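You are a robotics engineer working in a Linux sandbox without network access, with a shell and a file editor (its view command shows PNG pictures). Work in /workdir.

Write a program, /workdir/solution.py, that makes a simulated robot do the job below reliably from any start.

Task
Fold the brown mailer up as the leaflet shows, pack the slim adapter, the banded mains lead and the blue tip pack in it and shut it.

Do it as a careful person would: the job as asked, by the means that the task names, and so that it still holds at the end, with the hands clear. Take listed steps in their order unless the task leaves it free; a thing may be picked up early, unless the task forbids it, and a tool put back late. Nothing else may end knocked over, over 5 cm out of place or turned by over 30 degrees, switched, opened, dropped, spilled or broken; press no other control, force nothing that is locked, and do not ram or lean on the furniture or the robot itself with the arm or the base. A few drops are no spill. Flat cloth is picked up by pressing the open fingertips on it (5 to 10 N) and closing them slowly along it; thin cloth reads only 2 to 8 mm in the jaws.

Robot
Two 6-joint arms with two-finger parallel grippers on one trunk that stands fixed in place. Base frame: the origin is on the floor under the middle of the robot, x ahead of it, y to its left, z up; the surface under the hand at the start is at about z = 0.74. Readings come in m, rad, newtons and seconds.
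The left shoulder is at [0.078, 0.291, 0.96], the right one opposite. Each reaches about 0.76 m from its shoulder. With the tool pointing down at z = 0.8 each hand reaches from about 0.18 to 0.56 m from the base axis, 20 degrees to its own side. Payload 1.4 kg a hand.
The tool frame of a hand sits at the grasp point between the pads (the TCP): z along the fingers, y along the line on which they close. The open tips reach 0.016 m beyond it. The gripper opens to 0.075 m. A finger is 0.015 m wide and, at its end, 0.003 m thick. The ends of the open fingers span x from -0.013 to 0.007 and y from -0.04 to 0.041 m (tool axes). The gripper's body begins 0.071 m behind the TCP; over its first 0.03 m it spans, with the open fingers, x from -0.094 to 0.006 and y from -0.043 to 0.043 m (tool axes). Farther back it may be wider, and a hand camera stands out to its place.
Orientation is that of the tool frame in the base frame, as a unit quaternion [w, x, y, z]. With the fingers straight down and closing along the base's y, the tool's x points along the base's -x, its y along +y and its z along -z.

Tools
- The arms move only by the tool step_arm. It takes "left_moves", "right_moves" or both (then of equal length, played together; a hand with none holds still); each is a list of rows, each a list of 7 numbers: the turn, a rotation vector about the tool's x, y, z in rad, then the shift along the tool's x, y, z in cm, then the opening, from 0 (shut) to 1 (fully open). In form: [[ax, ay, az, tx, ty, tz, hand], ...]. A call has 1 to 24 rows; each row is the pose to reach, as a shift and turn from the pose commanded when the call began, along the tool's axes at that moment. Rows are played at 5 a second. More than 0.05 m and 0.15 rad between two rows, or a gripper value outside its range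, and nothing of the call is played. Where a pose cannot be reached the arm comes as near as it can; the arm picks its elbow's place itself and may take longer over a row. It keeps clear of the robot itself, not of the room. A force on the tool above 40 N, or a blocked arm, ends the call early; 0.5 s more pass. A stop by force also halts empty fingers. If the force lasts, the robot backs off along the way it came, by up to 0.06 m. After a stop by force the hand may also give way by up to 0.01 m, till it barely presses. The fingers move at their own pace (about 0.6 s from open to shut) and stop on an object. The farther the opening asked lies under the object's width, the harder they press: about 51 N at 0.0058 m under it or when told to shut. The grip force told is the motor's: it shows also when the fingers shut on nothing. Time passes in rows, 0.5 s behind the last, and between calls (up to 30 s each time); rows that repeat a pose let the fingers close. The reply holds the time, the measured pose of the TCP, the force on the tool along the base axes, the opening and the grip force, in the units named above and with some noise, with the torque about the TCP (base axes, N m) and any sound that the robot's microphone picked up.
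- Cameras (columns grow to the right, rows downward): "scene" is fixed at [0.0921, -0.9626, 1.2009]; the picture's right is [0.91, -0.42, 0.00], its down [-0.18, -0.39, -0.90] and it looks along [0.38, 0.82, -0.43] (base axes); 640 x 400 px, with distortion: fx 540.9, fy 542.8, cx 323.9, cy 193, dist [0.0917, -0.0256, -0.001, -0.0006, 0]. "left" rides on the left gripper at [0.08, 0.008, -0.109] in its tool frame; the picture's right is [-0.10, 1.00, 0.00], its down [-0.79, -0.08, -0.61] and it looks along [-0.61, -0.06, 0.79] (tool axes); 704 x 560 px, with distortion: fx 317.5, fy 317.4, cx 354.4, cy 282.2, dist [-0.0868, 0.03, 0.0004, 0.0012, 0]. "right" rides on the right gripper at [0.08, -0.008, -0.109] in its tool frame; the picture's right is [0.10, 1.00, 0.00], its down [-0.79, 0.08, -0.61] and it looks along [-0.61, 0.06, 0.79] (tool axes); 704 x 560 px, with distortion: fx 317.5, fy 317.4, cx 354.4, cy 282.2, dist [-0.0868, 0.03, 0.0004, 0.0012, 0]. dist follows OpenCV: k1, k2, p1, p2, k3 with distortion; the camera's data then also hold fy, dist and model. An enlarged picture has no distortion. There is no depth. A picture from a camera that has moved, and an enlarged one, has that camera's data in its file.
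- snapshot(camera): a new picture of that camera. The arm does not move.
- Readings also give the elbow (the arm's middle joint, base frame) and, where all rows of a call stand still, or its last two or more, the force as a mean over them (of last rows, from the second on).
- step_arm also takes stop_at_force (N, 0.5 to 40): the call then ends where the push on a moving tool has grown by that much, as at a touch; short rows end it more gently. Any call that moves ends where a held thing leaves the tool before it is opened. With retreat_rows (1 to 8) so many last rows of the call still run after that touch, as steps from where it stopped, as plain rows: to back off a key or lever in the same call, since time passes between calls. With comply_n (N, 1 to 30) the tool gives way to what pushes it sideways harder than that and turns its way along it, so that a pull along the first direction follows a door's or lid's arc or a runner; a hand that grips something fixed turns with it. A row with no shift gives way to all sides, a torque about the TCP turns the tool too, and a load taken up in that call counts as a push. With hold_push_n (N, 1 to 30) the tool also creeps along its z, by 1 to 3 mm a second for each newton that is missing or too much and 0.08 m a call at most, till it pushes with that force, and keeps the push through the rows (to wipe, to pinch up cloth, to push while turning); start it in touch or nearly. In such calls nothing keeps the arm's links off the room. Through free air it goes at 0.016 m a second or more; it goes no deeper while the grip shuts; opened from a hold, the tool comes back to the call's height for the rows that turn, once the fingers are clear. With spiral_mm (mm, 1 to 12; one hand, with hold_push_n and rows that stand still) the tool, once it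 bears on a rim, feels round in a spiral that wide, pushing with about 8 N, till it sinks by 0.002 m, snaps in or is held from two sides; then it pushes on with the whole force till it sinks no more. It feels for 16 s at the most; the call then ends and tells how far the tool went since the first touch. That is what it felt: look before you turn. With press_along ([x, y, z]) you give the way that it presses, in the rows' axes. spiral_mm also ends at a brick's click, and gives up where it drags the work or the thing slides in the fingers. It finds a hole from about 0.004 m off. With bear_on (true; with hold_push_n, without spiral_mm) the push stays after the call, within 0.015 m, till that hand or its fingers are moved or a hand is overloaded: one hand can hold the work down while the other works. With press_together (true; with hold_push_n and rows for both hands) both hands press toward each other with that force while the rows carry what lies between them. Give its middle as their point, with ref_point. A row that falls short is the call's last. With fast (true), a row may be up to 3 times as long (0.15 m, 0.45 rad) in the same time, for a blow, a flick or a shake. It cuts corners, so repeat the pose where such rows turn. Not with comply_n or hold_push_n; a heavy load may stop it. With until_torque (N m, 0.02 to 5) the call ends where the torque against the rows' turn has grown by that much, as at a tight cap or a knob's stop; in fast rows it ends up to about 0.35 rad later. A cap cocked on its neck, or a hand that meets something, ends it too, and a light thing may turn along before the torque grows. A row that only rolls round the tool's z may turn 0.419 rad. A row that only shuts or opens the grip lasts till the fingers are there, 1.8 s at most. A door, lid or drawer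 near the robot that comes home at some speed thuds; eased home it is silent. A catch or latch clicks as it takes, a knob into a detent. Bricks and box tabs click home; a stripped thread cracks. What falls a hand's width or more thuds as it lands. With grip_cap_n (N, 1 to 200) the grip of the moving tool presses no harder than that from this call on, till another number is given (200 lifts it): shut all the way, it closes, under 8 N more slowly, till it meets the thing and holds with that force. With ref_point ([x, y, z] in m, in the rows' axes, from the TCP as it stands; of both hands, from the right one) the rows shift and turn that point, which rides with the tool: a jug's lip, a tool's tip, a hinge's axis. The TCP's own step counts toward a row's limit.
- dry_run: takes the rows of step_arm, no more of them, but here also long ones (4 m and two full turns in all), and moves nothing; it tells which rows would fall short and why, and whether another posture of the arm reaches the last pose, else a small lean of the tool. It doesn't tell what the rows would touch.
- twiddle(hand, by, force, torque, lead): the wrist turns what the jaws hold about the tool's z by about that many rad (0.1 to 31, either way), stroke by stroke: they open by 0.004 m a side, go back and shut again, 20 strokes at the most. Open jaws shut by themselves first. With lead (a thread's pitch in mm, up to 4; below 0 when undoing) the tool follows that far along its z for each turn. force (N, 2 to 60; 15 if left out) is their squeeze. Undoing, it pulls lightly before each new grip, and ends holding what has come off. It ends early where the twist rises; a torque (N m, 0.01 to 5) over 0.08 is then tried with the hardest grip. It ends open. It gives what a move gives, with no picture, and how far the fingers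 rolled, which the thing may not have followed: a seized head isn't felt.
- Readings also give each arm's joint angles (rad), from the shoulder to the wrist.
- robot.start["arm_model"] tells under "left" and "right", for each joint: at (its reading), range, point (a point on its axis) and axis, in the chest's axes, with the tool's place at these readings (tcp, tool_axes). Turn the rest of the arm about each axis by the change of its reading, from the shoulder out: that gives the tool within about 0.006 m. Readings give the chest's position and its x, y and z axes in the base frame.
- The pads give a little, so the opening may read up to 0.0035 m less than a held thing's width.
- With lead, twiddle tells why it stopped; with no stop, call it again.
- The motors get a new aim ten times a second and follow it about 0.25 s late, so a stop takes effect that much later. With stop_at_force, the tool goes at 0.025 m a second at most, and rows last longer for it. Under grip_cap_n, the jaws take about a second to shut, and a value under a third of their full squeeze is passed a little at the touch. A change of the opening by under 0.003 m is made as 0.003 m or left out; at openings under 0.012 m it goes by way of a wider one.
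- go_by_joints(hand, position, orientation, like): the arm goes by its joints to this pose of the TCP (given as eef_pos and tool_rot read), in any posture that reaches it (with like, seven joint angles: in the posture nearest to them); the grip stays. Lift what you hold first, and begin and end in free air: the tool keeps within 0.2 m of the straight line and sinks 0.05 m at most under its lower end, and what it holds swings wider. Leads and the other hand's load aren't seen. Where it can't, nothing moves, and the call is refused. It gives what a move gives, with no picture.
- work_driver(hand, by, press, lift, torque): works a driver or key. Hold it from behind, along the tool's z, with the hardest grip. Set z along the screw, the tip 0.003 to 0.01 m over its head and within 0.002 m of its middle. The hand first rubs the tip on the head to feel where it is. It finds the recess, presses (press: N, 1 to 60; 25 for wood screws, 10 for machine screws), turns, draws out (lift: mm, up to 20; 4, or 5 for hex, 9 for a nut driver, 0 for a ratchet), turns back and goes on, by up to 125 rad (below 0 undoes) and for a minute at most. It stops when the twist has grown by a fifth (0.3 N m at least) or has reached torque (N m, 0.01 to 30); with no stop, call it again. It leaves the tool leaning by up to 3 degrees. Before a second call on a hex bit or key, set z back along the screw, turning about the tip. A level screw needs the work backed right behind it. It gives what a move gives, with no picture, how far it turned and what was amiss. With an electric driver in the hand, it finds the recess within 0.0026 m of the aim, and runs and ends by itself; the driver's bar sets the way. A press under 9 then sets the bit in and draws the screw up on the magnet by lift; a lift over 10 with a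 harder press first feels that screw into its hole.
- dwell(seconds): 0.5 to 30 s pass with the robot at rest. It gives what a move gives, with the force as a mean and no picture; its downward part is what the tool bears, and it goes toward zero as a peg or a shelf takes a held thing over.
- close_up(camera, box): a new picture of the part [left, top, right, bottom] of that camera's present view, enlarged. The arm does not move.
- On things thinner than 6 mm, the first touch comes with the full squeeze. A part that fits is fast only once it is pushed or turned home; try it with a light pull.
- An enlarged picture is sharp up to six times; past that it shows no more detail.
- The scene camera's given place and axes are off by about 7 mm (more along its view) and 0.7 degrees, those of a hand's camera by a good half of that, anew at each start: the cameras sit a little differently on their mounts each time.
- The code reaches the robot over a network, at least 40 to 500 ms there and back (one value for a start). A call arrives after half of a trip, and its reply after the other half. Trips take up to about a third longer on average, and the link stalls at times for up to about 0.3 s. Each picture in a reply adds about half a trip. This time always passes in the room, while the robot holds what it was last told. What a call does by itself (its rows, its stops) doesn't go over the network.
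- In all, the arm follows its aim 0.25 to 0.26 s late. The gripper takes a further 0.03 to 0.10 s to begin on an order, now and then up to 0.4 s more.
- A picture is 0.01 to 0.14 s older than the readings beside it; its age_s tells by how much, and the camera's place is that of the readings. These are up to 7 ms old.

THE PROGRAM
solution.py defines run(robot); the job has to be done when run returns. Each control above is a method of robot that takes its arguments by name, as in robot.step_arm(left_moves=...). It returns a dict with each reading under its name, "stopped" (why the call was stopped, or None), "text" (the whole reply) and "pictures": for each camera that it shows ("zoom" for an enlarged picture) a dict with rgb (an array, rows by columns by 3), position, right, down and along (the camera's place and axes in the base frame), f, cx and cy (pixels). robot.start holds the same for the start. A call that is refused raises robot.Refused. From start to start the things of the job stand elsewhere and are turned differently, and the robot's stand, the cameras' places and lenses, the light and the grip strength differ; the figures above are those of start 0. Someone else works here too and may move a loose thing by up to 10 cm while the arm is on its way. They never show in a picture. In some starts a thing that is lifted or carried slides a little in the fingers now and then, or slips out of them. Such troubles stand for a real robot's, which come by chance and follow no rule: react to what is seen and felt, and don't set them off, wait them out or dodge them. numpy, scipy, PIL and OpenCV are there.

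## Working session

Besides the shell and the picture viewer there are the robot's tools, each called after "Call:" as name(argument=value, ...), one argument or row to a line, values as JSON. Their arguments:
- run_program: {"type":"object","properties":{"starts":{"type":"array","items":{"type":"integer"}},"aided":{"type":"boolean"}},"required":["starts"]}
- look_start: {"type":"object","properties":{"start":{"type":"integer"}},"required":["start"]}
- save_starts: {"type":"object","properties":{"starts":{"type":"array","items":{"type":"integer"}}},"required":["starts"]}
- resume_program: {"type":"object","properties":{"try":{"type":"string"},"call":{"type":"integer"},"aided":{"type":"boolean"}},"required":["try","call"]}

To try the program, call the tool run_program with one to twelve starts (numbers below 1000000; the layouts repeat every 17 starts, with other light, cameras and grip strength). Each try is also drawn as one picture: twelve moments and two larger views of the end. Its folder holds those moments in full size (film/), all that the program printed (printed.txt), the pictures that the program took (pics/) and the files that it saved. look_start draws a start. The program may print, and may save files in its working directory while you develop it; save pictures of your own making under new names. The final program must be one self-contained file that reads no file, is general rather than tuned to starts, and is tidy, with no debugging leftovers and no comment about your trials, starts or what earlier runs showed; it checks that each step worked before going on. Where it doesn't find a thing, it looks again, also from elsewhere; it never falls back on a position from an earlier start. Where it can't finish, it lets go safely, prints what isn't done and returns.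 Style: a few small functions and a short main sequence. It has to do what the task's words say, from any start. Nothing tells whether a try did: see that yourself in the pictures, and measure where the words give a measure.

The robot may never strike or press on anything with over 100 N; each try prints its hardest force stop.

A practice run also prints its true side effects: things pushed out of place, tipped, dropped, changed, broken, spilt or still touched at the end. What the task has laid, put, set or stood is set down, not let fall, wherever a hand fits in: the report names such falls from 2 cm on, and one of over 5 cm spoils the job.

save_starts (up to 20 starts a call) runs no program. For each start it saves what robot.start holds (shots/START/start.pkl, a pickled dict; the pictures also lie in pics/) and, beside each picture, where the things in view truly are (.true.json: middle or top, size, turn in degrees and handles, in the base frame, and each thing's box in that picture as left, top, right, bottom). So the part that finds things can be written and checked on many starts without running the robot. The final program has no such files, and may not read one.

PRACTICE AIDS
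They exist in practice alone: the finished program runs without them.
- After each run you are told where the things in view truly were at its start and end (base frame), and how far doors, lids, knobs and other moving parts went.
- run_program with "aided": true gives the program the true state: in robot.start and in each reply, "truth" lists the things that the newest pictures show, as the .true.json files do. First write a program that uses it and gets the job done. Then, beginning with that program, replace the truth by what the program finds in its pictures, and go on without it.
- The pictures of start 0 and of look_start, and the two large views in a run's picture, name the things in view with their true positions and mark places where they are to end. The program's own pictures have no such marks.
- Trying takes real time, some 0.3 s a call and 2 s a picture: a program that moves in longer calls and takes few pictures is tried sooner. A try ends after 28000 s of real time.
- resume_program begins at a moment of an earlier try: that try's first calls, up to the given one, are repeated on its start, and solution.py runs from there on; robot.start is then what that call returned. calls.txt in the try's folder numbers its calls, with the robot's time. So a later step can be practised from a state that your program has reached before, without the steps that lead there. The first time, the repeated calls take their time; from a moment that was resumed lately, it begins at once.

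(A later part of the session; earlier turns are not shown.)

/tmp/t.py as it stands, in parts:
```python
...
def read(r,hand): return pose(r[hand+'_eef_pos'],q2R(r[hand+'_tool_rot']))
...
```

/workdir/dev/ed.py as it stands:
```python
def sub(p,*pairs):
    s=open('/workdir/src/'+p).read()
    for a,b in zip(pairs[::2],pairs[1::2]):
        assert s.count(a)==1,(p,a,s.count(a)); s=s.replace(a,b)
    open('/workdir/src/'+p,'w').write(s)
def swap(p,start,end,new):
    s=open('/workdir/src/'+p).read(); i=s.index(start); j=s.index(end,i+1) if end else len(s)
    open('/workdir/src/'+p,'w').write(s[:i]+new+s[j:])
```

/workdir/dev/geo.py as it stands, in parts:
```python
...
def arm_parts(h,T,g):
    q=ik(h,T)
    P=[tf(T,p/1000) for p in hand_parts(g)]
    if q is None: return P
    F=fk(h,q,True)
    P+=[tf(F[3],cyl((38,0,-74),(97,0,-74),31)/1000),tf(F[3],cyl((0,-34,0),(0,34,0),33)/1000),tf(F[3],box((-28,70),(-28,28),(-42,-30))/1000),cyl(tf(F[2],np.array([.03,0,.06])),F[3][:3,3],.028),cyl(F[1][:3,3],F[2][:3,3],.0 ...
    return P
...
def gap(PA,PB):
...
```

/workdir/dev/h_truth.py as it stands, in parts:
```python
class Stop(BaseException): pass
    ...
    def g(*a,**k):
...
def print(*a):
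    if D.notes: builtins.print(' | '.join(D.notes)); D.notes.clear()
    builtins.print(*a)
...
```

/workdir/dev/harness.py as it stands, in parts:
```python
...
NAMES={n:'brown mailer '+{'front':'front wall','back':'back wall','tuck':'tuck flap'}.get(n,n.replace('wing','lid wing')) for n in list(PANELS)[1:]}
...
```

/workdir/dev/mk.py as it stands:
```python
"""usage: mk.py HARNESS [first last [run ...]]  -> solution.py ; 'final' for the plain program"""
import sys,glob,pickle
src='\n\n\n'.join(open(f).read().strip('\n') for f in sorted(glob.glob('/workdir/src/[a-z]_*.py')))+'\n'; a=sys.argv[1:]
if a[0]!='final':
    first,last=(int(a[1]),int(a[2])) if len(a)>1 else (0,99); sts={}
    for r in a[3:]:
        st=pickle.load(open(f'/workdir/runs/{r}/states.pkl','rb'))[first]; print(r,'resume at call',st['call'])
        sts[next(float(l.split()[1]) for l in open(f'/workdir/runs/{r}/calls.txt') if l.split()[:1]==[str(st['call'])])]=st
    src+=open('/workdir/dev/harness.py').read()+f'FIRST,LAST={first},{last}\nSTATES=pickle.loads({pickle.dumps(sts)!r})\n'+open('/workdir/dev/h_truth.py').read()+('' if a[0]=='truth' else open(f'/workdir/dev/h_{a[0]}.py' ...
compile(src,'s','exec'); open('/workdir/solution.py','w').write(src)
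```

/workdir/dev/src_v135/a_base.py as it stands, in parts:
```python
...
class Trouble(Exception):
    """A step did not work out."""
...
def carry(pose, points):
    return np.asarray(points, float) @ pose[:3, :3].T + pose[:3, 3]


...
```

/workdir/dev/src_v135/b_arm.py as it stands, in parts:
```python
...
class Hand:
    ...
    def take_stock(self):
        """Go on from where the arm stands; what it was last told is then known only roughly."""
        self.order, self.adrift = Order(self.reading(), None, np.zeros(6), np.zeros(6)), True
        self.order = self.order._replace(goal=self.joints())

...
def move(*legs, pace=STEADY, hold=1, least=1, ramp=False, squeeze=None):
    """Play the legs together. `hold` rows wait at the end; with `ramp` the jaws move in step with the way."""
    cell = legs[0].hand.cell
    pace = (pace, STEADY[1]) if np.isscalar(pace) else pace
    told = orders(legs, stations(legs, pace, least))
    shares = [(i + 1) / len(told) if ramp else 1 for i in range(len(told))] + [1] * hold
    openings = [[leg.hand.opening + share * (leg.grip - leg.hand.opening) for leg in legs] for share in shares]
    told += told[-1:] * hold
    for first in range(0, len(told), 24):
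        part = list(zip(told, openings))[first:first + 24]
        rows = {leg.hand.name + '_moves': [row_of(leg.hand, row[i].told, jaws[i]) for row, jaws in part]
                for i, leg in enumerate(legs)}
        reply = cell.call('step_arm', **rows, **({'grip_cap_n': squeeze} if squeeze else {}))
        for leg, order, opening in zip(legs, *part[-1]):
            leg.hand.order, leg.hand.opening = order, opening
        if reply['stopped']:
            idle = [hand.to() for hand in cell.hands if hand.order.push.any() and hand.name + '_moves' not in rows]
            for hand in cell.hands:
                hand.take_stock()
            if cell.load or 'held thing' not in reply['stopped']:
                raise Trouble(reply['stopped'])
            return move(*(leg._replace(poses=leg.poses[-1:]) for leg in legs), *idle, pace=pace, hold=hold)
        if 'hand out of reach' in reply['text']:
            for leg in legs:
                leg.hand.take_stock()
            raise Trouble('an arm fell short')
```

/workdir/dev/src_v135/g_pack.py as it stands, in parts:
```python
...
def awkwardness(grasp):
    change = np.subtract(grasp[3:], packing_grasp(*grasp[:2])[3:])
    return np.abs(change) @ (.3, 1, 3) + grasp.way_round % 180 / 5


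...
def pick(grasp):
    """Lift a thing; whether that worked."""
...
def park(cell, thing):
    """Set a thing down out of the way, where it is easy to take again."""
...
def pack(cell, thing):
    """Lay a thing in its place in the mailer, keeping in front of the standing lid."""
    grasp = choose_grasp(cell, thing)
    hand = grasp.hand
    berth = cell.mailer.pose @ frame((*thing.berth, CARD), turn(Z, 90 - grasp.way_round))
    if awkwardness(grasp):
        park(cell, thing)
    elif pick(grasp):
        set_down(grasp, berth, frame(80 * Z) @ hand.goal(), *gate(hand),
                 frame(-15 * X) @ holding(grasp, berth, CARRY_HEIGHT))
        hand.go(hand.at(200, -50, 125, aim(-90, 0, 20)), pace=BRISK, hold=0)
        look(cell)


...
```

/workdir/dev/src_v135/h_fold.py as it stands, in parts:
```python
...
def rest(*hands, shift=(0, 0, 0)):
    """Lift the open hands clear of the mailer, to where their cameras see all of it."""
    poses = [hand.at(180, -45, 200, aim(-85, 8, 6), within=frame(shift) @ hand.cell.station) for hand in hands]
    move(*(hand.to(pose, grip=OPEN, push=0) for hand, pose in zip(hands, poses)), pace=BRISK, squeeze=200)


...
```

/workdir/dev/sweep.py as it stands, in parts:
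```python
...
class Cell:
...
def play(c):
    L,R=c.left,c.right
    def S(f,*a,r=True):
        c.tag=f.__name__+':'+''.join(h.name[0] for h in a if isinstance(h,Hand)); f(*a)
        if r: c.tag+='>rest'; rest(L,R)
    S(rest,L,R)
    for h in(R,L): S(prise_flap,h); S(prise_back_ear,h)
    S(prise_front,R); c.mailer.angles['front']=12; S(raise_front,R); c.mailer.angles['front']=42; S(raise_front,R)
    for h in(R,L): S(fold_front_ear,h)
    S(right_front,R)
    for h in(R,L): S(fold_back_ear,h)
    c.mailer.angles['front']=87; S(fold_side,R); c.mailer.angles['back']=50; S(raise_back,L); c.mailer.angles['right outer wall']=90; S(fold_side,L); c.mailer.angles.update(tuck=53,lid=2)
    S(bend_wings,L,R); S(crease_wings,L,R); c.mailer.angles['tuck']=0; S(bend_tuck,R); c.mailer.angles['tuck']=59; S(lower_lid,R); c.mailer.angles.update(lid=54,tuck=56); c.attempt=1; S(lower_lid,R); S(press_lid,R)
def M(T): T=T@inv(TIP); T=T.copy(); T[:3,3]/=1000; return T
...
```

Call:
run_program(
  starts=[34,39],
  aided=true,
)

```text
start 34: the program ran to its end; ended at 707 s after 438 calls; force stops 0; side effects: none; picture: runs/137_start34/film.png
truly, at the start (base frame, m): brown mailer middle [0.366, -0.027, 0.741], turned -78.0 degrees; slim adapter middle [0.411, 0.278, 0.753], turned -7.0 degrees; brown mailer inside top [0.37, -0.026, 0.743], turned -78.0 degrees; banded mains lead middle [0.544, 0.354, 0.749], turned -165.0 degrees; blue tip pack middle [0.369, -0.336, 0.749], turned -59.0 degrees; brown mailer left inner wall middle [0.321, 0.18, 0.741], turned to 0.0 degrees (shut 90.0, open 0.0); brown mailer right front ear middle [0.299, -0.173, 0.741], turned to -0.0 degrees (shut 90.0, open 0.0); brown mailer left wall top middle [0.328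, 0.144, 0.741], turned to 0.0 degrees (shut 90.0, open 0.0); brown mailer front wall middle [0.27, -0.047, 0.741], turned to 0.0 degrees (shut 90.0, open 0.0); brown mailer right outer wall middle [0.395, -0.161, 0.741], turned to 0.0 degrees (shut 90.0, open 0.0); brown mailer left outer wall middle [0.336, 0.108, 0.741], turned to 0.0 degrees (shut 90.0, open 0.0); brown mailer right wall top middle [0.403, -0.197, 0.741], turned to 0.0 degrees (shut 90.0, open 0.0); brown mailer left back ear middle [0.433, 0.12, 0.741], turned to 0.0 degrees (shut 90.0, open 0.0); brown mailer right inner wall middle [0.411, -0.233, 0.741], turned to 0.0 degrees (shut 90.0, open 0.0); brown mailer left front ear middle [0.244, 0.079, 0.741], turned to -0.0 degrees (shut 90.0, open 0.0); brown mailer right back ear middle [0.488, -0.132, 0.741], turned to 0.0 degrees (shut 90.0, open 0.0)
truly, at the end (base frame, m): brown mailer middle [0.377, 0.04, 0.741], turned -91.0 degrees; slim adapter middle [0.387, 0.086, 0.756], turned -4.0 degrees; brown mailer inside top [0.381, 0.04, 0.743], turned -91.0 degrees; banded mains lead middle [0.381, 0.036, 0.752], turned 176.0 degrees; blue tip pack middle [0.378, -0.486, 0.749], turned -93.0 degrees; brown mailer right lid wing middle [0.442, -0.078, 0.873], turned to 0.2 degrees (shut 90.0, open 0.0); brown mailer left lid wing middle [0.445, 0.157, 0.873], turned to 0.1 degrees (shut 90.0, open 0.0); brown mailer right wall top middle [0.376, -0.06, 0.81], turned to 84.7 degrees (shut 90.0, open 0.0); brown mailer left wall top middle [0.379, 0.14, 0.81], turned to 88.4 degrees (shut 90.0, open 0.0); brown mailer left front ear middle [0.343, 0.14, 0.775], turned to 89.6 degrees (shut 90.0, open 0.0); brown mailer right front ear middle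 [0.341, -0.06, 0.775], turned to 89.6 degrees (shut 90.0, open 0.0); brown mailer right outer wall middle [0.376, -0.064, 0.776], turned to 89.6 degrees (shut 90.0, open 0.0); brown mailer left outer wall middle [0.379, 0.143, 0.776], turned to 89.6 degrees (shut 90.0, open 0.0); brown mailer tuck flap middle [0.446, 0.039, 0.965], turned to -0.1 degrees (shut 90.0, open 0.0); brown mailer right inner wall middle [0.376, -0.056, 0.777], turned to 94.7 degrees (shut 90.0, open 0.0); brown mailer left inner wall middle [0.378, 0.136, 0.776], turned to 91.0 degrees (shut 90.0, open 0.0)
truly, parts that move: brown mailer left inner wall turns from 90 (shut) to 0 (open) degrees: 0 at the start, 0 to 110.6 on the way, 91 at the end; brown mailer right front ear turns from 90 (shut) to 0 (open) degrees: -0 at the start, -75.1 to 160.8 on the way, 89.6 at the end; brown mailer left wall top turns from 90 (shut) to 0 (open) degrees: 0 at the start, -0.9 to 99.2 on the way, 88.4 at the end; brown mailer front wall turns from 90 (shut) to 0 (open) degrees: 0 at the start, 0 to 160.6 on the way, 89.4 at the end; brown mailer right outer wall turns from 90 (shut) to 0 (open) degrees: 0 at the start, -0.1 to 90.4 on the way, 89.6 at the end; brown mailer left outer wall turns from 90 (shut) to 0 (open) degrees: 0 at the start, -0.1 to 90.4 on the way, 89.6 at the end; brown mailer right wall top turns from 90 (shut) to 0 (open) degrees: 0 at the start, -1.2 to 97.4 on the way, 84.7 at the end; brown mailer left back ear turns from 90 (shut) to 0 (open) degrees: 0 at the start, 0 to 172 on the way, 89.6 at the end
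cal 0.7 | set adapter 29 0,-25,15,0 ok off 0,-6,0 tilt0 | set pack 45 180,0,15,0 ok off 2,-2,179 tilt0 | drag -45,23,-15 | cal 0.7 | drag -29,-4,3 | cal 0.6
station 372,40 at 376,36,-91 gauge -7,-8,-2 [8, 10, 10]
2 riw15 | 3 rbe12 | 4 liw16 | 5 f-2 lbe16 | 6 f10 | 7 f42 | 7#1 f85 rfe-36 lfe-36 | 8 f81 rfe82 | 9 f70 lfe80 | 10 f86 | 11 rbe91 | 12 lbe93 | 13 b90 ERR -3,6,0 | 323 click, click | 13 row90 rwt80 riw80 moved -1,1,-3 !rfe90 !riw99 | 14 b90 !rfe90 !riw99 | 365 click, click | 14 low89 lwt74 liw91 !rfe90 !riw98 !lfe90 !liw96 | 15  !rfe90 !riw95 !lfe90 | close_in failed adapter 395 341,483,-30>371,457,145 | set adapter 410 180,-25,15,0 ok off -7,2,179 tilt0 | 16#1  !rfe90 !riw95 !lfe90 | close_in failed lead 419 524,381,20>547,343,15 | set lead 434 0,-25,15,0 ok off 2,1,177 tilt0 | 17#1  !rfe90 !riw95 !lfe90
t 707 calls 438 real 760

start 39: the program ran to its end; ended at 819 s after 470 calls; force stops 0; side effects: none; picture: runs/137_start39/film.png
truly, at the start (base frame, m): brown mailer middle [0.426, -0.01, 0.741], turned -45.0 degrees; slim adapter middle [0.343, 0.263, 0.753], turned -17.0 degrees; brown mailer inside top [0.429, -0.007, 0.743], turned -45.0 degrees; banded mains lead middle [0.522, 0.371, 0.749], turned 173.0 degrees; blue tip pack middle [0.39, -0.286, 0.749], turned 1.0 degrees; brown mailer front wall middle [0.356, -0.079, 0.741], turned to 0.0 degrees (shut 90.0, open 0.0); brown mailer left inner wall middle [0.277, 0.141, 0.741], turned to 0.0 degrees (shut 90.0, open 0.0); brown mailer left back ear middle [0.404, 0.15, 0.741], turned to 0.0 degrees (shut 90.0, open 0.0); brown mailer left wall top middle [0.303, 0.115, 0.741], turned to 0.0 degrees (shut 90.0, open 0.0); brown mailer left front ear middle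 [0.266, 0.014, 0.741], turned to -0.0 degrees (shut 90.0, open 0.0); brown mailer left outer wall middle [0.329, 0.088, 0.741], turned to 0.0 degrees (shut 90.0, open 0.0); brown mailer right front ear middle [0.447, -0.17, 0.741], turned to -0.0 degrees (shut 90.0, open 0.0); brown mailer left lid wing middle [0.482, 0.211, 0.741], turned to 0.0 degrees (shut 90.0, open 0.0); brown mailer right outer wall middle [0.522, -0.108, 0.741], turned to 0.0 degrees (shut 90.0, open 0.0); brown mailer back wall middle [0.496, 0.059, 0.741], turned to -0.0 degrees (shut 90.0, open 0.0); brown mailer right wall top middle [0.549, -0.134, 0.741], turned to 0.0 degrees (shut 90.0, open 0.0)
truly, at the end (base frame, m): brown mailer middle [0.397, -0.008, 0.741], turned -93.0 degrees; slim adapter middle [0.406, 0.04, 0.756], turned -6.0 degrees; brown mailer inside top [0.401, -0.008, 0.743], turned -93.0 degrees; banded mains lead middle [0.403, -0.009, 0.752], turned -180.0 degrees; blue tip pack middle [0.438, -0.46, 0.749], turned -1.0 degrees; brown mailer right lid wing middle [0.457, -0.128, 0.873], turned to 0.1 degrees (shut 90.0, open 0.0); brown mailer left lid wing middle [0.468, 0.107, 0.873], turned to 0.2 degrees (shut 90.0, open 0.0); brown mailer left wall top middle [0.401, 0.093, 0.81], turned to 87.4 degrees (shut 90.0, open 0.0); brown mailer right wall top middle [0.392, -0.108, 0.809], turned to 91.8 degrees (shut 90.0, open 0.0); brown mailer left front ear middle [0.366, 0.094, 0.775], turned to 89.6 degrees (shut 90.0, open 0.0); brown mailer left outer wall middle [0.401, 0.096, 0.776], turned to 89.6 degrees (shut 90.0, open 0.0); brown mailer right front ear middle [0.356, -0.106, 0.775], turned to 89.6 degrees (shut 90.0, open 0.0); brown mailer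 left inner wall middle [0.401, 0.089, 0.776], turned to 92.0 degrees (shut 90.0, open 0.0); brown mailer right outer wall middle [0.392, -0.111, 0.776], turned to 89.6 degrees (shut 90.0, open 0.0); brown mailer right inner wall middle [0.392, -0.104, 0.776], turned to 87.6 degrees (shut 90.0, open 0.0); brown mailer tuck flap middle [0.465, -0.011, 0.965], turned to -0.0 degrees (shut 90.0, open 0.0)
truly, parts that move: brown mailer front wall turns from 90 (shut) to 0 (open) degrees: 0 at the start, 0 to 161 on the way, 89.4 at the end; brown mailer left inner wall turns from 90 (shut) to 0 (open) degrees: 0 at the start, 0 to 109.9 on the way, 92 at the end; brown mailer left back ear turns from 90 (shut) to 0 (open) degrees: 0 at the start, -0.1 to 172 on the way, 89.6 at the end; brown mailer left wall top turns from 90 (shut) to 0 (open) degrees: 0 at the start, -1.1 to 99.2 on the way, 87.4 at the end; brown mailer left front ear turns from 90 (shut) to 0 (open) degrees: -0 at the start, -77 to 161.1 on the way, 89.6 at the end; brown mailer left outer wall turns from 90 (shut) to 0 (open) degrees: 0 at the start, -0.1 to 90.4 on the way, 89.6 at the end; brown mailer right front ear turns from 90 (shut) to 0 (open) degrees: -0 at the start, -77 to 163.6 on the way, 89.6 at the end; brown mailer left lid wing turns from 90 (shut) to 0 (open) degrees: 0 at the start, 0 to 0.2 on the way, 0.2 at the end
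cal 0.7 | set adapter 29 180,0,15,0 ok off 4,2,180 tilt0 | close_in failed lead 37 510,381,-4>424,382,176 | set lead 53 180,-25,15,0 ok off -6,1,3 tilt0 | set pack 69 0,0,15,0 ok off -3,0,0 tilt0 | drag -26,-20,-45 | cal 0.6 | drag -7,-8,-9 | cal 0.8
station 385,0 at 391,-1,-89 gauge -8,6,1 [8, 10, 10]
2 riw14 | 3 rbe11 | 3#1 rbe20 | 4 liw18 | 5 lbe11 | 5#1 lbe20 | 6 f11 | 7 f44 | 7#1 f86 rfe-36 lfe-37 | 8 f82 rfe86 | 9 f75 lfe87 | 10 f86 | 11 rbe90 | 12 lbe91 | 13 b90 | 364 click, click | 13 row90 rwt64 riw98 | 14 b90 | 407 click, click | 14 low90 lwt62 liw100 moved 2,6,-1 ERR 0,5,0 | 15  !rwt92 !riw88 !lwt87 !liw92 | set adapter 447 180,-25,15,0 ok off -3,3,180 tilt0 | 16  !rwt92 !riw88 !lwt87 !liw92 | set lead 466 180,-25,15,0 ok off -4,-4,2 tilt0 | 17  !rwt92 !riw88 !lwt87 !liw92
t 818 calls 470 real 859
```

```bash
cd /workdir; cat > solution.py <<'E'
def run(robot):
    print(robot.start['text'])
    print({k:v for k,v in robot.start.items() if 'joint' in k or 'eef' in k or 'rot' in k})
E
```

```text
(no output)
```

Call:
resume_program(
  try="136_start34",
  call=483,
)

```text
start 34: the program ran to its end; ended at 776 s after 0 calls; force stops 1, the hardest at 40 N; side effects: sample lead is still touched; picture: runs/138_start34/film.png
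truly, at the start (base frame, m): brown mailer middle [0.366, -0.027, 0.741], turned -78.0 degrees; slim adapter middle [0.411, 0.278, 0.753], turned -7.0 degrees; brown mailer inside top [0.37, -0.026, 0.743], turned -78.0 degrees; banded mains lead middle [0.544, 0.354, 0.749], turned -165.0 degrees; blue tip pack middle [0.369, -0.336, 0.749], turned -59.0 degrees; brown mailer left inner wall middle [0.321, 0.18, 0.741], turned to 0.0 degrees (shut 90.0, open 0.0); brown mailer right front ear middle [0.299, -0.173, 0.741], turned to -0.0 degrees (shut 90.0, open 0.0); brown mailer left wall top middle [0.328, 0.144, 0.741], turned to 0.0 degrees (shut 90.0, open 0.0); brown mailer front wall middle [0.27, -0.047, 0.741], turned to 0.0 degrees (shut 90.0, open 0.0); brown mailer right outer wall middle [0.395, -0.161, 0.741], turned to 0.0 degrees (shut 90.0, open 0.0); brown mailer left outer wall middle [0.336, 0.108, 0.741], turned to 0.0 degrees (shut 90.0, open 0.0); brown mailer right wall top middle [0.403, -0.197, 0.741], turned to 0.0 degrees (shut 90.0, open 0.0); brown mailer left back ear middle [0.433, 0.12, 0.741], turned to 0.0 degrees (shut 90.0, open 0.0); brown mailer right inner wall middle [0.411, -0.233, 0.741], turned to 0.0 degrees (shut 90.0, open 0.0); brown mailer left front ear middle [0.244, 0.079, 0.741], turned to -0.0 degrees (shut 90.0, open 0.0); brown mailer right back ear middle [0.488, -0.132, 0.741], turned to 0.0 degrees (shut 90.0, open 0.0)
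truly, at the end (base frame, m): brown mailer middle [0.381, 0.033, 0.741], turned -91.0 degrees; slim adapter middle [0.386, 0.078, 0.756], turned -1.0 degrees; brown mailer inside top [0.385, 0.033, 0.743], turned -91.0 degrees; banded mains lead middle [0.371, 0.029, 0.854], turned 175.0 degrees; blue tip pack middle [0.38, -0.504, 0.749], turned -92.0 degrees; brown mailer front wall middle [0.317, 0.034, 0.775], turned to 89.4 degrees (shut 90.0, open 0.0); brown mailer lid middle [0.447, 0.032, 0.872], turned to -1.2 degrees (shut 90.0, open 0.0); brown mailer right wall top middle [0.379, -0.067, 0.81], turned to 85.9 degrees (shut 90.0, open 0.0); brown mailer left wall top middle [0.383, 0.133, 0.81], turned to 89.2 degrees (shut 90.0, open 0.0); brown mailer right front ear middle [0.343, -0.066, 0.775], turned to 89.6 degrees (shut 90.0, open 0.0); brown mailer right inner wall middle [0.379, -0.063, 0.776], turned to 93.5 degrees (shut 90.0, open 0.0); brown mailer left front ear middle [0.348, 0.134, 0.775], turned to 89.6 degrees (shut 90.0, open 0.0); brown mailer back wall middle [0.445, 0.032, 0.776], turned to 89.8 degrees (shut 90.0, open 0.0); brown mailer left inner wall middle [0.383, 0.129, 0.776], turned to 90.2 degrees (shut 90.0, open 0.0); brown mailer right outer wall middle [0.379, -0.071, 0.776], turned to 89.6 degrees (shut 90.0, open 0.0); brown mailer right lid wing middle [0.445, -0.086, 0.873], turned to -1.1 degrees (shut 90.0, open 0.0)
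truly, parts that move: brown mailer left inner wall turns from 90 (shut) to 0 (open) degrees: 0 at the start, 0 to 108.4 on the way, 90.2 at the end; brown mailer right front ear turns from 90 (shut) to 0 (open) degrees: -0 at the start, -75.9 to 161 on the way, 89.6 at the end; brown mailer left wall top turns from 90 (shut) to 0 (open) degrees: 0 at the start, -0.4 to 99.4 on the way, 89.2 at the end; brown mailer front wall turns from 90 (shut) to 0 (open) degrees: 0 at the start, 0 to 160.7 on the way, 89.4 at the end; brown mailer right outer wall turns from 90 (shut) to 0 (open) degrees: 0 at the start, -0.1 to 90.4 on the way, 89.6 at the end; brown mailer left outer wall turns from 90 (shut) to 0 (open) degrees: 0 at the start, -0.1 to 90.4 on the way, 89.6 at the end; brown mailer right wall top turns from 90 (shut) to 0 (open) degrees: 0 at the start, -1.3 to 96.1 on the way, 85.9 at the end; brown mailer left back ear turns from 90 (shut) to 0 (open) degrees: 0 at the start, 0 to 172 on the way, 89.6 at the end
t: 776.1
left_eef_pos: [0.3459, 0.0313, 0.8649]
left_tool_rot: [0.139, -0.028, 0.99, 0.015]
left_contact_force: [-2.6, 3.7, -1.3]
left_ft_torque: [-0.11, 0.01, -0.06]
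left_gripper_width: 0.0322
left_gripper_force: 29.3
left_joint angles: [0.768, 0.48, 0.0, 1.672, 0.812, 1.789, 0.805]
left_elbow: [0.1621, 0.2008, 1.1939]
left hand out of reach, approached as far as the arm can: row 17 (row 17: the arm would meet the other arm; short by 0.004 m and 0.0 rad)
right_eef_pos: [0.3439, -0.1242, 0.9631]
right_tool_rot: [0.106, -0.088, 0.986, 0.09]
right_contact_force: [1.3, 0.3, -1.5]
right_ft_torque: [-0.03, -0.07, -0.03]
right_gripper_width: 0.0745
right_gripper_force: 0.0
right_joint angles: [0.471, 0.148, 0.0, 1.728, 0.998, 1.484, 0.305]
right_elbow: [0.1128, -0.273, 1.2209]
left joints allow a turn about the tool's z of: [0.0, -1.222]
chest position: [0.0001, 0.0, 0.9601]
chest axes: [[1.0, 0.0, 0.0], [0.0, 1.0, 0.0], [0.0, 0.0, 1.0]]
stops so far: 1, the hardest at 40 N
{'left_eef_pos': [0.3459, 0.0313, 0.8649], 'left_tool_rot': [0.139, -0.028, 0.99, 0.015], 'left_joint angles': [0.768, 0.48, 0.0, 1.672, 0.812, 1.789, 0.805], 'right_eef_pos': [0.3439, -0.1242, 0.9631], 'right_tool_rot': [0.106, -0.088, 0.986, 0.09], 'right_joint angles': [0.471, 0.148, 0.0, 1.728, 0.998, 1.484, 0.305], "left joints allow a turn about the tool's z of": [0.0, -1.222]}
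```

```bash
cd /workdir; python3 - <<'E'
exec(open('dev/ed.py').read())
sub('b_arm.py',"""        if 'hand out of reach' in reply['text']:
            for leg in legs:
                leg.hand.take_stock()
            raise Trouble('an arm fell short')""","""        for line in reply['text'].splitlines():
            if 'hand out of reach' in line:
                for leg in legs:
                    leg.hand.take_stock()
                raise Trouble(line)""")
sub('g_pack.py',"""    if awkwardness(grasp):
        park(cell, thing)
    elif pick(grasp):""","""    rest(hand.other, shift=-90 * hand.side * Y)
    if awkwardness(grasp):
        park(cell, thing)
    elif pick(grasp):""")
E
cd dev; sed -i 's/S(fold_side,L); c.mailer/S(fold_side,L); S(seat_walls,L,R); c.mailer/' sweep.py; python3 sweep.py "[(385,0),(365,80),(400,-10,-93),(372,40,-87)]"; cat geo.py | head -50
```

```text
== 385 0 calls 366 rows 2028
   rest:lr  m0.20l4
   prise_back_ear:r  leaf0 f-[ 469. -131.  773.]
   raise_front:r  arm26
   fold_front_ear:r  arm34
   fold_front_ear:l  arm34
   fold_back_ear:r  leaf0 f+[ 466. -178.  779.]
   fold_side:r  arm10 leaf10 told26('l', 'cam') PED(4, 'l', -149, -62, -25) body[484. -99. 840.]
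   raise_back:l  told26('l', 'cam') PED(4, 'l', -149, -62, -25)
   raise_back:l>rest  told34('l', 'cam')
   fold_side:l  arm19 told27('r', 'cam') PED(7, 'r', 150, -54, -24)
   bend_tuck:r  m0.17r4
   lower_lid:r  m0.17r4 PED(4, 'r', -5, -104, 98)
== 365 80 calls 366 rows 2023
   rest:lr  m0.16r4
   prise_front:r  PED(9, 'r', 92, -123, -44)
   raise_front:r  arm26 PED(7, 'r', 44, -109, -11)
   fold_front_ear:r  arm34 PED(11, 'r', 138, -118, 18)
   fold_front_ear:l  arm33 PED(13, 'l', -135, -115, 21)
   right_front:r  PED(12, 'r', 62, -101, 41)
   fold_back_ear:r  leaf9 body[446. -80. 747.]
   fold_side:r  arm15 told20('l', 'cam') PED(1, 'l', -122, -44, -7)
   raise_back:l  told21('l', 'cam') PED(2, 'l', -127, -44, -7)
   raise_back:l>rest  told14('l', 'cam') PED(2, 'l', -137, -61, 24)
   fold_side:l  arm23 plate38 told26('r', 'cam') PED(1, 'r', 135, -36, -23)
   bend_wings:lr  m0.06l6
   crease_wings:lr  m0.20l6
   lower_lid:r  m0.01l6 plate39 told35('l', 'cam') PED(1, 'r', -5, -109, 102)
from base1 import *
from scipy.spatial import ConvexHull, cKDTree
def box(x,y,z): return np.array([[a,b,c] for a in x for b in y for c in z],float)
def cyl(a,b,r,n=12):
    a=np.array(a,float);b=np.array(b,float); d=(b-a)/np.linalg.norm(b-a); u=np.cross(d,[.3,.5,.8]); u/=np.linalg.norm(u); v=np.cross(d,u)
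    c=[r*(np.cos(t)*u+np.sin(t)*v) for t in np.arange(n)*2*np.pi/n]; return np.vstack([a+c,b+c])
def finger(s,w):
    def sl(z,x0,t): return [[6.5,0,z],[6.5,t,z],[x0,0,z],[x0,min(t,4),z],[max(x0,-20),t,z]]
    L=[sl(15,-6,2),sl(-13,-30,6.5),sl(-37,-50,15),sl(-55,-80,22),sl(-58,-97,22),sl(-72,-97,23)]
    return [np.array(a+b,float)*[1,s,1]+[0,s*w,0] for a,b in zip(L[:-1],L[1:])]
def hand_parts(g):
    w=37.5*g
    return finger(1,w)+finger(-1,w)+[box((-94,6),(-43,43),(-101,-71)),cyl((-44,0,-100),(-44,0,-197),29),box((-90,-70),(-14,14),(-130,-100)),box((78,102),(-13,13),(-132,-108)),cyl((-20,0,-135),(85,0,-120),6,6)]
def tf(T,P): return P@T[:3,:3].T+T[:3,3]
def arm_parts(h,T,g):
    q=ik(h,T)
    P=[tf(T,p/1000) for p in hand_parts(g)]
    if q is None: return P
    F=fk(h,q,True)
    P+=[tf(F[3],cyl((38,0,-74),(97,0,-74),31)/1000),tf(F[3],cyl((0,-34,0),(0,34,0),33)/1000),tf(F[3],box((-28,70),(-28,28),(-42,-30))/1000),cyl(tf(F[2],np.array([.03,0,.06])),F[3][:3,3],.028),cyl(F[1][:3,3],F[2][:3,3],.035)]
    return P
def cloud(parts,d=.005):
    out=[]
    for P in parts:
        H=ConvexHull(P,qhull_options='QJ')
        for a,b,c in P[H.simplices]:
            n=int(max(np.linalg.norm(b-a),np.linalg.norm(c-a),np.linalg.norm(c-b))/d)+1
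            i,j=np.meshgrid(np.arange(n+1),np.arange(n+1)); k=i+j<=n
            out.append(a+i[k,None]/n*(b-a)+j[k,None]/n*(c-a))
    X=np.vstack(out); _,i=np.unique(np.round(X/d*1.5),axis=0,return_index=True); return X[i]
def gjk(P,Q):
    """distance of two convex hulls (Gilbert / Frank-Wolfe with line search)"""
    x=P.mean(0)-Q.mean(0); lo=0
    for _ in range(60):
        s=P[np.argmin(P@x)]-Q[np.argmax(Q@x)]; n=np.linalg.norm(x)
        if n<1e-4: return 0.
        lo=max(lo,s@x/n)
        if n-lo<3e-4: break
        d=s-x; x=x+np.clip(-(x@d)/(d@d),0,1)*d
    return max(lo,n-.002) if lo>0 else max(0,n-.002)
def gap(PA,PB):
    c=[]
    for i,P in enumerate(PA):
        for j,Q in enumerate(PB):
            c.append((np.linalg.norm(np.maximum(0,np.maximum(P.min(0)-Q.max(0),Q.min(0)-P.max(0)))),i,j))
    best=(9,0,0)
    for b,i,j in sorted(c):
        if b>=best[0]: break
        best=min(best,(gjk(PA[i],PB[j]),i,j))
    return bestTraceback (most recent call last):
  File "/workdir/dev/sweep.py", line 45, in <module>
    for x0,y0 in eval(sys.argv[1]):
        ^^^^^
ValueError: too many values to unpack (expected 2)
```

```bash
cd /workdir/dev; cat > t61.py <<'E'
import sys; sys.argv=['x']; __name__='lib'
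exec(open('sweep.py').read())
for x0,y0 in (385,0),(398,-8),(365,80):
    c=Cell(x0,y0); play(c); print(x0,y0); last=None
    for i,(tag,d) in enumerate(c.rec):
        if not tag.startswith(('fold_side','raise_')): continue
        A={h:geo.arm_parts(h,M(T),g/75) for h,(T,g) in d.items()}; g=geo.gap(A['left'],A['right'])
        if g[0]<.027 and (last is None or i-last>2):
            last=i; print(' ',tag,i,round(g[0]*1000),geo.NAMES[g[1]],geo.NAMES[g[2]],*[(h[0],carry(inv(c.station),T[:3,3]).round().astype(int).tolist(),round(o)) for h,(T,o) in d.items()])
E
python3 t61.py; cd ..; grep -c . runs/136_start39/calls.txt; cat runs/136_start39/printed.txt; sed -n 300,440p runs/136_start39/calls.txt | awk '{printf "%s:%s%s ",$1,$2,substr($4,1,2)}'
```

```text
385 0
  raise_front:r 377 26 body f- ('l', [-35, 17, 1], 0) ('r', [44, 25, 19], 75)
  fold_side:r 880 24 j5 j5 ('l', [-99, 26, 39], 0) ('r', [103, -12, 19], 0)
  fold_side:r 883 19 j5 j5 ('l', [-99, 26, 39], 0) ('r', [104, -12, 20], 0)
  fold_side:l 1044 25 j5 j5 ('l', [-105, -12, 19], 0) ('r', [100, 20, 36], 0)
398 -8
  raise_front:r 376 26 body f- ('l', [-35, 17, 1], 0) ('r', [44, 25, 19], 75)
  fold_side:r 877 19 j5 j5 ('l', [-99, 26, 39], 0) ('r', [105, -12, 19], 0)
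  fold_side:l 1040 27 j5 j5 ('l', [-105, -12, 19], 0) ('r', [100, 20, 36], 0)
365 80
  raise_front:r 378 26 body f- ('l', [-35, 17, 1], 0) ('r', [44, 25, 19], 75)
  fold_side:r 880 26 j5 j5 ('l', [-99, 26, 40], 0) ('r', [103, -12, 19], 0)
  fold_side:r 883 22 j5 j5 ('l', [-99, 26, 40], 0) ('r', [104, -12, 20], 0)
  fold_side:l 1044 23 j5 j5 ('l', [-106, -12, 19], 0) ('r', [100, 20, 36], 0)
544
fold_side: an arm fell short
The mailer is folded, packed and shut.
300:521.8st 301:523.7st 302:526.1st 303:526.3sn 304:526.6sn 305:530.0st 306:531.8st 307:533.7st 308:534.8st 309:538.2st 310:539.5st 311:541.3st 312:543.2st 313:544.3st 314:545.8st 315:548.0st 316:551.4st 317:553.0st 318:554.9st 319:555.1sn 320:559.1st 321:560.9st 322:562.6st 323:564.4st 324:566.3st 325:569.6st 326:571.3st 327:573.4st 328:575.5st 329:577.5st 330:578.9st 331:580.8st 332:582.4st 333:583.7st 334:586.5st 335:588.3st 336:589.9st 337:591.2st 338:592.5st 339:594.1st 340:595.8st 341:597.8st 342:599.6st 343:601.4st 344:602.9st 345:605.0st 346:606.2st 347:607.7st 348:609.2st 349:611.1st 350:612.6st 351:614.0st 352:615.5st 353:617.5st 354:618.7st 355:620.2st 356:622.2st 357:623.9st 358:626.2st 359:627.4st 360:627.6sn 361:628.0sn 362:632.1go 363:633.0go 364:635.2st 365:637.3st 366:639.3st 367:640.9st 368:642.0st 369:642.2sn 370:646.0st 371:647.7st 372:649.3st 373:651.0st 374:652.9st 375:655.6st 376:657.4st 377:659.5st 378:661.6st 379:663.7st 380:665.0st 381:666.8st 382:668.3st 383:669.6st 384:672.3st 385:674.0st 386:675.6st 387:677.0st 388:678.3st 389:679.9st 390:681.4st 391:683.7st 392:685.0st 393:686.7st 394:688.8st 395:690.0st 396:691.5st 397:693.0st 398:694.9st 399:696.4st 400:697.7st 401:699.2st 402:701.6st 403:702.8st 404:705.0st 405:705.2sn 406:705.5sn 407:710.5st 408:711.7st 409:713.2st 410:714.5st 411:716.4st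 412:717.5st 413:719.0st 414:720.4st 415:721.5st 416:722.9st 417:724.0st 418:725.4st 419:727.1st 420:727.3sn 421:727.6sn 422:730.3st 423:734.0st 424:734.2sn 425:736.4st 426:736.6sn 427:738.8st 428:739.0sn 429:740.8st 430:744.2st 431:745.4st 432:750.9st 433:752.1st 434:754.4st 435:756.1st 436:758.5st 437:758.7sn 438:760.7st 439:762.2st 440:762.5sn 
```

```bash
cd /workdir; python3 dev/mk.py final; awk 'length>120' solution.py; grep -n "def pack(" -A16 solution.py
```

```text
1180:def pack(cell, thing):
1181-    """Lay a thing in its place in the mailer, keeping in front of the standing lid."""
1182-    grasp = choose_grasp(cell, thing)
1183-    hand = grasp.hand
1184-    berth = cell.mailer.pose @ frame((*thing.berth, CARD), turn(Z, 90 - grasp.way_round))
1185-    rest(hand.other, shift=-90 * hand.side * Y)
1186-    if awkwardness(grasp):
1187-        park(cell, thing)
1188-    elif pick(grasp):
1189-        set_down(grasp, berth, frame(80 * Z) @ hand.goal(), *gate(hand),
1190-                 frame(-15 * X) @ holding(grasp, berth, CARRY_HEIGHT))
1191-        hand.go(hand.at(200, -50, 125, aim(-90, 0, 20)), pace=BRISK, hold=0)
1192-        look(cell)
1193-
1194-
1195-def packed(cell, thing):
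1196-    return cell.mailer.holds(locate(cell, thing))
```

Call:
run_program(
  starts=[42,43,44,45,46,47,48,49,50,51],
)

```text
start 42: the program ran to its end; ended at 984 s after 563 calls; force stops 0; side effects: none; picture: runs/139_start42/film.png
truly, at the start (base frame, m): brown mailer middle [0.428, 0.16, 0.741], turned -78.0 degrees; slim adapter middle [0.454, 0.442, 0.753], turned -30.0 degrees; brown mailer inside top [0.432, 0.161, 0.743], turned -78.0 degrees; banded mains lead middle [0.571, 0.463, 0.749], turned 120.0 degrees; blue tip pack middle [0.37, -0.227, 0.749], turned 23.0 degrees; brown mailer right front ear middle [0.361, 0.013, 0.741], turned to -0.0 degrees (shut 90.0, open 0.0); brown mailer left inner wall middle [0.383, 0.367, 0.741], turned to 0.0 degrees (shut 90.0, open 0.0); brown mailer left wall top middle [0.39, 0.331, 0.741], turned to 0.0 degrees (shut 90.0, open 0.0); brown mailer front wall middle [0.332, 0.139, 0.741], turned to 0.0 degrees (shut 90.0, open 0.0); brown mailer left outer wall middle [0.398, 0.294, 0.741], turned to 0.0 degrees (shut 90.0, open 0.0); brown mailer left front ear middle [0.306, 0.265, 0.741], turned to -0.0 degrees (shut 90.0, open 0.0); brown mailer right outer wall middle [0.457, 0.026, 0.741], turned to 0.0 degrees (shut 90.0, open 0.0); brown mailer right wall top middle [0.465, -0.011, 0.741], turned to 0.0 degrees (shut 90.0, open 0.0); brown mailer right inner wall middle [0.473, -0.047, 0.741], turned to 0.0 degrees (shut 90.0, open 0.0); brown mailer left back ear middle [0.495, 0.306, 0.741], turned to 0.0 degrees (shut 90.0, open 0.0); tape measure middle [0.495, 0.625, 0.773], turned -20.0 degrees
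truly, at the end (base frame, m): brown mailer left wall top middle [0.365, 0.188, 0.81], turned to 90.2 degrees (shut 90.0, open 0.0); brown mailer right wall top middle [0.357, -0.012, 0.809], turned to 91.4 degrees (shut 90.0, open 0.0); brown mailer left front ear middle [0.329, 0.189, 0.775], turned to 89.6 degrees (shut 90.0, open 0.0); brown mailer right front ear middle [0.321, -0.011, 0.775], turned to 89.6 degrees (shut 90.0, open 0.0); brown mailer left lid wing middle [0.365, 0.178, 0.782], turned to 94.5 degrees (shut 90.0, open 0.0); brown mailer left outer wall middle [0.365, 0.191, 0.776], turned to 89.6 degrees (shut 90.0, open 0.0); brown mailer right outer wall middle [0.357, -0.016, 0.776], turned to 89.6 degrees (shut 90.0, open 0.0); brown mailer right lid wing middle [0.358, -0.002, 0.782], turned to 94.2 degrees (shut 90.0, open 0.0); brown mailer left inner wall middle [0.365, 0.184, 0.776], turned to 89.2 degrees (shut 90.0, open 0.0); brown mailer right inner wall middle [0.357, -0.009, 0.776], turned to 87.9 degrees (shut 90.0, open 0.0); brown mailer lid middle [0.361, 0.088, 0.807], turned to 91.3 degrees (shut 90.0, open 0.0); brown mailer front wall middle [0.296, 0.09, 0.775], turned to 89.3 degrees (shut 90.0, open 0.0); brown mailer tuck flap middle [0.3, 0.09, 0.774], turned to 88.3 degrees (shut 90.0, open 0.0); brown mailer back wall middle [0.424, 0.085, 0.776], turned to 90.8 degrees (shut 90.0, open 0.0); tape measure middle [0.495, 0.625, 0.773], turned -20.0 degrees
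truly, parts that move: brown mailer right front ear turns from 90 (shut) to 0 (open) degrees: -0 at the start, -77.1 to 164.5 on the way, 89.6 at the end; brown mailer left inner wall turns from 90 (shut) to 0 (open) degrees: 0 at the start, 0 to 109.2 on the way, 89.2 at the end; brown mailer left wall top turns from 90 (shut) to 0 (open) degrees: 0 at the start, -0.7 to 99.4 on the way, 90.2 at the end; brown mailer front wall turns from 90 (shut) to 0 (open) degrees: 0 at the start, 0 to 161.1 on the way, 89.3 at the end; brown mailer left outer wall turns from 90 (shut) to 0 (open) degrees: 0 at the start, -0.1 to 90.4 on the way, 89.6 at the end; brown mailer left front ear turns from 90 (shut) to 0 (open) degrees: -0 at the start, -77.1 to 162.8 on the way, 89.6 at the end; brown mailer right outer wall turns from 90 (shut) to 0 (open) degrees: 0 at the start, -0.1 to 90.4 on the way, 89.6 at the end; brown mailer right wall top turns from 90 (shut) to 0 (open) degrees: 0 at the start, -1 to 99.6 on the way, 91.4 at the end
The mailer is folded, packed and shut.

start 43: the program ran to its end; ended at 946 s after 512 calls; force stops 0; side effects: none; picture: runs/139_start43/film.png
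truly, at the start (base frame, m): brown mailer middle [0.352, -0.076, 0.741], turned -104.0 degrees; slim adapter middle [0.37, 0.348, 0.753], turned -65.0 degrees; brown mailer inside top [0.356, -0.077, 0.743], turned -104.0 degrees; banded mains lead middle [0.645, 0.092, 0.749], turned 14.0 degrees; blue tip pack middle [0.432, -0.449, 0.749], turned -12.0 degrees; tape measure middle [0.495, 0.475, 0.773], turned -20.0 degrees; brown mailer right outer wall middle [0.319, -0.21, 0.741], turned to 0.0 degrees (shut 90.0, open 0.0); brown mailer right front ear middle [0.227, -0.178, 0.741], turned to -0.0 degrees (shut 90.0, open 0.0); brown mailer right wall top middle [0.31, -0.246, 0.741], turned to 0.0 degrees (shut 90.0, open 0.0); brown mailer front wall middle [0.257, -0.053, 0.741], turned to 0.0 degrees (shut 90.0, open 0.0); brown mailer right inner wall middle [0.301, -0.282, 0.741], turned to 0.0 degrees (shut 90.0, open 0.0); brown mailer right back ear middle [0.415, -0.225, 0.741], turned to 0.0 degrees (shut 90.0, open 0.0); brown mailer back wall middle [0.447, -0.1, 0.741], turned to -0.0 degrees (shut 90.0, open 0.0); fifteen volt lead middle [0.375, 0.745, 0.743]; brown mailer left front ear middle [0.289, 0.072, 0.741], turned to -0.0 degrees (shut 90.0, open 0.0); brown mailer left outer wall middle [0.385, 0.057, 0.741], turned to 0.0 degrees (shut 90.0, open 0.0)
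truly, at the end (base frame, m): brown mailer right wall top middle [0.375, -0.113, 0.809], turned to 92.0 degrees (shut 90.0, open 0.0); brown mailer left wall top middle [0.383, 0.087, 0.81], turned to 86.5 degrees (shut 90.0, open 0.0); brown mailer right front ear middle [0.339, -0.112, 0.775], turned to 89.6 degrees (shut 90.0, open 0.0); brown mailer right lid wing middle [0.376, -0.103, 0.782], turned to 95.0 degrees (shut 90.0, open 0.0); brown mailer right outer wall middle [0.374, -0.117, 0.776], turned to 89.6 degrees (shut 90.0, open 0.0); brown mailer right inner wall middle [0.375, -0.11, 0.776], turned to 87.4 degrees (shut 90.0, open 0.0); brown mailer left front ear middle [0.347, 0.088, 0.775], turned to 89.6 degrees (shut 90.0, open 0.0); brown mailer left outer wall middle [0.383, 0.09, 0.776], turned to 89.6 degrees (shut 90.0, open 0.0); brown mailer left lid wing middle [0.383, 0.076, 0.782], turned to 95.0 degrees (shut 90.0, open 0.0); brown mailer left inner wall middle [0.383, 0.083, 0.776], turned to 92.9 degrees (shut 90.0, open 0.0); brown mailer lid middle [0.38, -0.013, 0.807], turned to 91.5 degrees (shut 90.0, open 0.0); brown mailer front wall middle [0.314, -0.011, 0.775], turned to 89.3 degrees (shut 90.0, open 0.0); brown mailer tuck flap middle [0.318, -0.011, 0.774], turned to 88.1 degrees (shut 90.0, open 0.0); brown mailer back wall middle [0.442, -0.016, 0.776], turned to 90.6 degrees (shut 90.0, open 0.0); tape measure middle [0.495, 0.475, 0.773], turned -20.0 degrees; sticky notes middle [0.69, 0.34, 0.765], turned -104.0 degrees
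truly, parts that move: brown mailer right outer wall turns from 90 (shut) to 0 (open) degrees: 0 at the start, -0.1 to 90.4 on the way, 89.6 at the end; brown mailer right front ear turns from 90 (shut) to 0 (open) degrees: -0 at the start, -77.3 to 163.3 on the way, 89.6 at the end; brown mailer right wall top turns from 90 (shut) to 0 (open) degrees: 0 at the start, -1.2 to 98.9 on the way, 92 at the end; brown mailer front wall turns from 90 (shut) to 0 (open) degrees: 0 at the start, 0 to 161.1 on the way, 89.3 at the end; brown mailer right inner wall turns from 90 (shut) to 0 (open) degrees: 0 at the start, 0 to 107.2 on the way, 87.4 at the end; brown mailer right back ear turns from 90 (shut) to 0 (open) degrees: 0 at the start, 0 to 172 on the way, 89.6 at the end; brown mailer back wall turns from 90 (shut) to 0 (open) degrees: -0 at the start, -0.2 to 91.1 on the way, 90.6 at the end; brown mailer left front ear turns from 90 (shut) to 0 (open) degrees: -0 at the start, -77.3 to 159.6 on the way, 89.6 at the end
The mailer is folded, packed and shut.

start 44: the program ran to its end; ended at 990 s after 563 calls; force stops 0; side effects: none; picture: runs/139_start44/film.png
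truly, at the start (base frame, m): brown mailer middle [0.269, 0.052, 0.741], turned -103.0 degrees; slim adapter middle [0.318, 0.469, 0.753], turned 101.0 degrees; brown mailer inside top [0.273, 0.051, 0.743], turned -103.0 degrees; banded mains lead middle [0.508, 0.243, 0.749], turned 123.0 degrees; blue tip pack middle [0.32, -0.291, 0.749], turned 89.0 degrees; brown mailer left inner wall middle [0.317, 0.258, 0.741], turned to 0.0 degrees (shut 90.0, open 0.0); brown mailer left wall top middle [0.309, 0.222, 0.741], turned to 0.0 degrees (shut 90.0, open 0.0); brown mailer right outer wall middle [0.238, -0.082, 0.741], turned to 0.0 degrees (shut 90.0, open 0.0); brown mailer left outer wall middle [0.3, 0.186, 0.741], turned to 0.0 degrees (shut 90.0, open 0.0); brown mailer back wall middle [0.365, 0.03, 0.741], turned to -0.0 degrees (shut 90.0, open 0.0); brown mailer right back ear middle [0.334, -0.095, 0.741], turned to 0.0 degrees (shut 90.0, open 0.0); brown mailer right wall top middle [0.23, -0.119, 0.741], turned to 0.0 degrees (shut 90.0, open 0.0); brown mailer front wall middle [0.174, 0.074, 0.741], turned to 0.0 degrees (shut 90.0, open 0.0); brown mailer left back ear middle [0.392, 0.155, 0.741], turned to 0.0 degrees (shut 90.0, open 0.0); brown mailer right front ear middle [0.146, -0.052, 0.741], turned to -0.0 degrees (shut 90.0, open 0.0); brown mailer left front ear middle [0.204, 0.199, 0.741], turned to -0.0 degrees (shut 90.0, open 0.0)
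truly, at the end (base frame, m): brown mailer right wall top middle [0.348, -0.018, 0.809], turned to 91.4 degrees (shut 90.0, open 0.0); brown mailer left wall top middle [0.363, 0.182, 0.81], turned to 87.5 degrees (shut 90.0, open 0.0); brown mailer right outer wall middle [0.348, -0.021, 0.776], turned to 89.6 degrees (shut 90.0, open 0.0); brown mailer right front ear middle [0.313, -0.015, 0.775], turned to 89.6 degrees (shut 90.0, open 0.0); brown mailer right lid wing middle [0.349, -0.008, 0.782], turned to 93.5 degrees (shut 90.0, open 0.0); brown mailer left front ear middle [0.328, 0.184, 0.775], turned to 89.6 degrees (shut 90.0, open 0.0); brown mailer right inner wall middle [0.348, -0.014, 0.776], turned to 88.0 degrees (shut 90.0, open 0.0); brown mailer left lid wing middle [0.363, 0.172, 0.782], turned to 93.1 degrees (shut 90.0, open 0.0); brown mailer left outer wall middle [0.364, 0.185, 0.776], turned to 89.6 degrees (shut 90.0, open 0.0); brown mailer left inner wall middle [0.363, 0.178, 0.776], turned to 91.9 degrees (shut 90.0, open 0.0); brown mailer lid middle [0.356, 0.082, 0.807], turned to 91.2 degrees (shut 90.0, open 0.0); brown mailer front wall middle [0.291, 0.087, 0.775], turned to 89.3 degrees (shut 90.0, open 0.0); brown mailer tuck flap middle [0.295, 0.087, 0.774], turned to 88.5 degrees (shut 90.0, open 0.0); brown mailer back wall middle [0.419, 0.077, 0.776], turned to 91.0 degrees (shut 90.0, open 0.0); tape measure middle [0.395, 0.575, 0.773], turned -20.0 degrees; leaflet middle [0.557, -0.369, 0.873], turned -93.0 degrees
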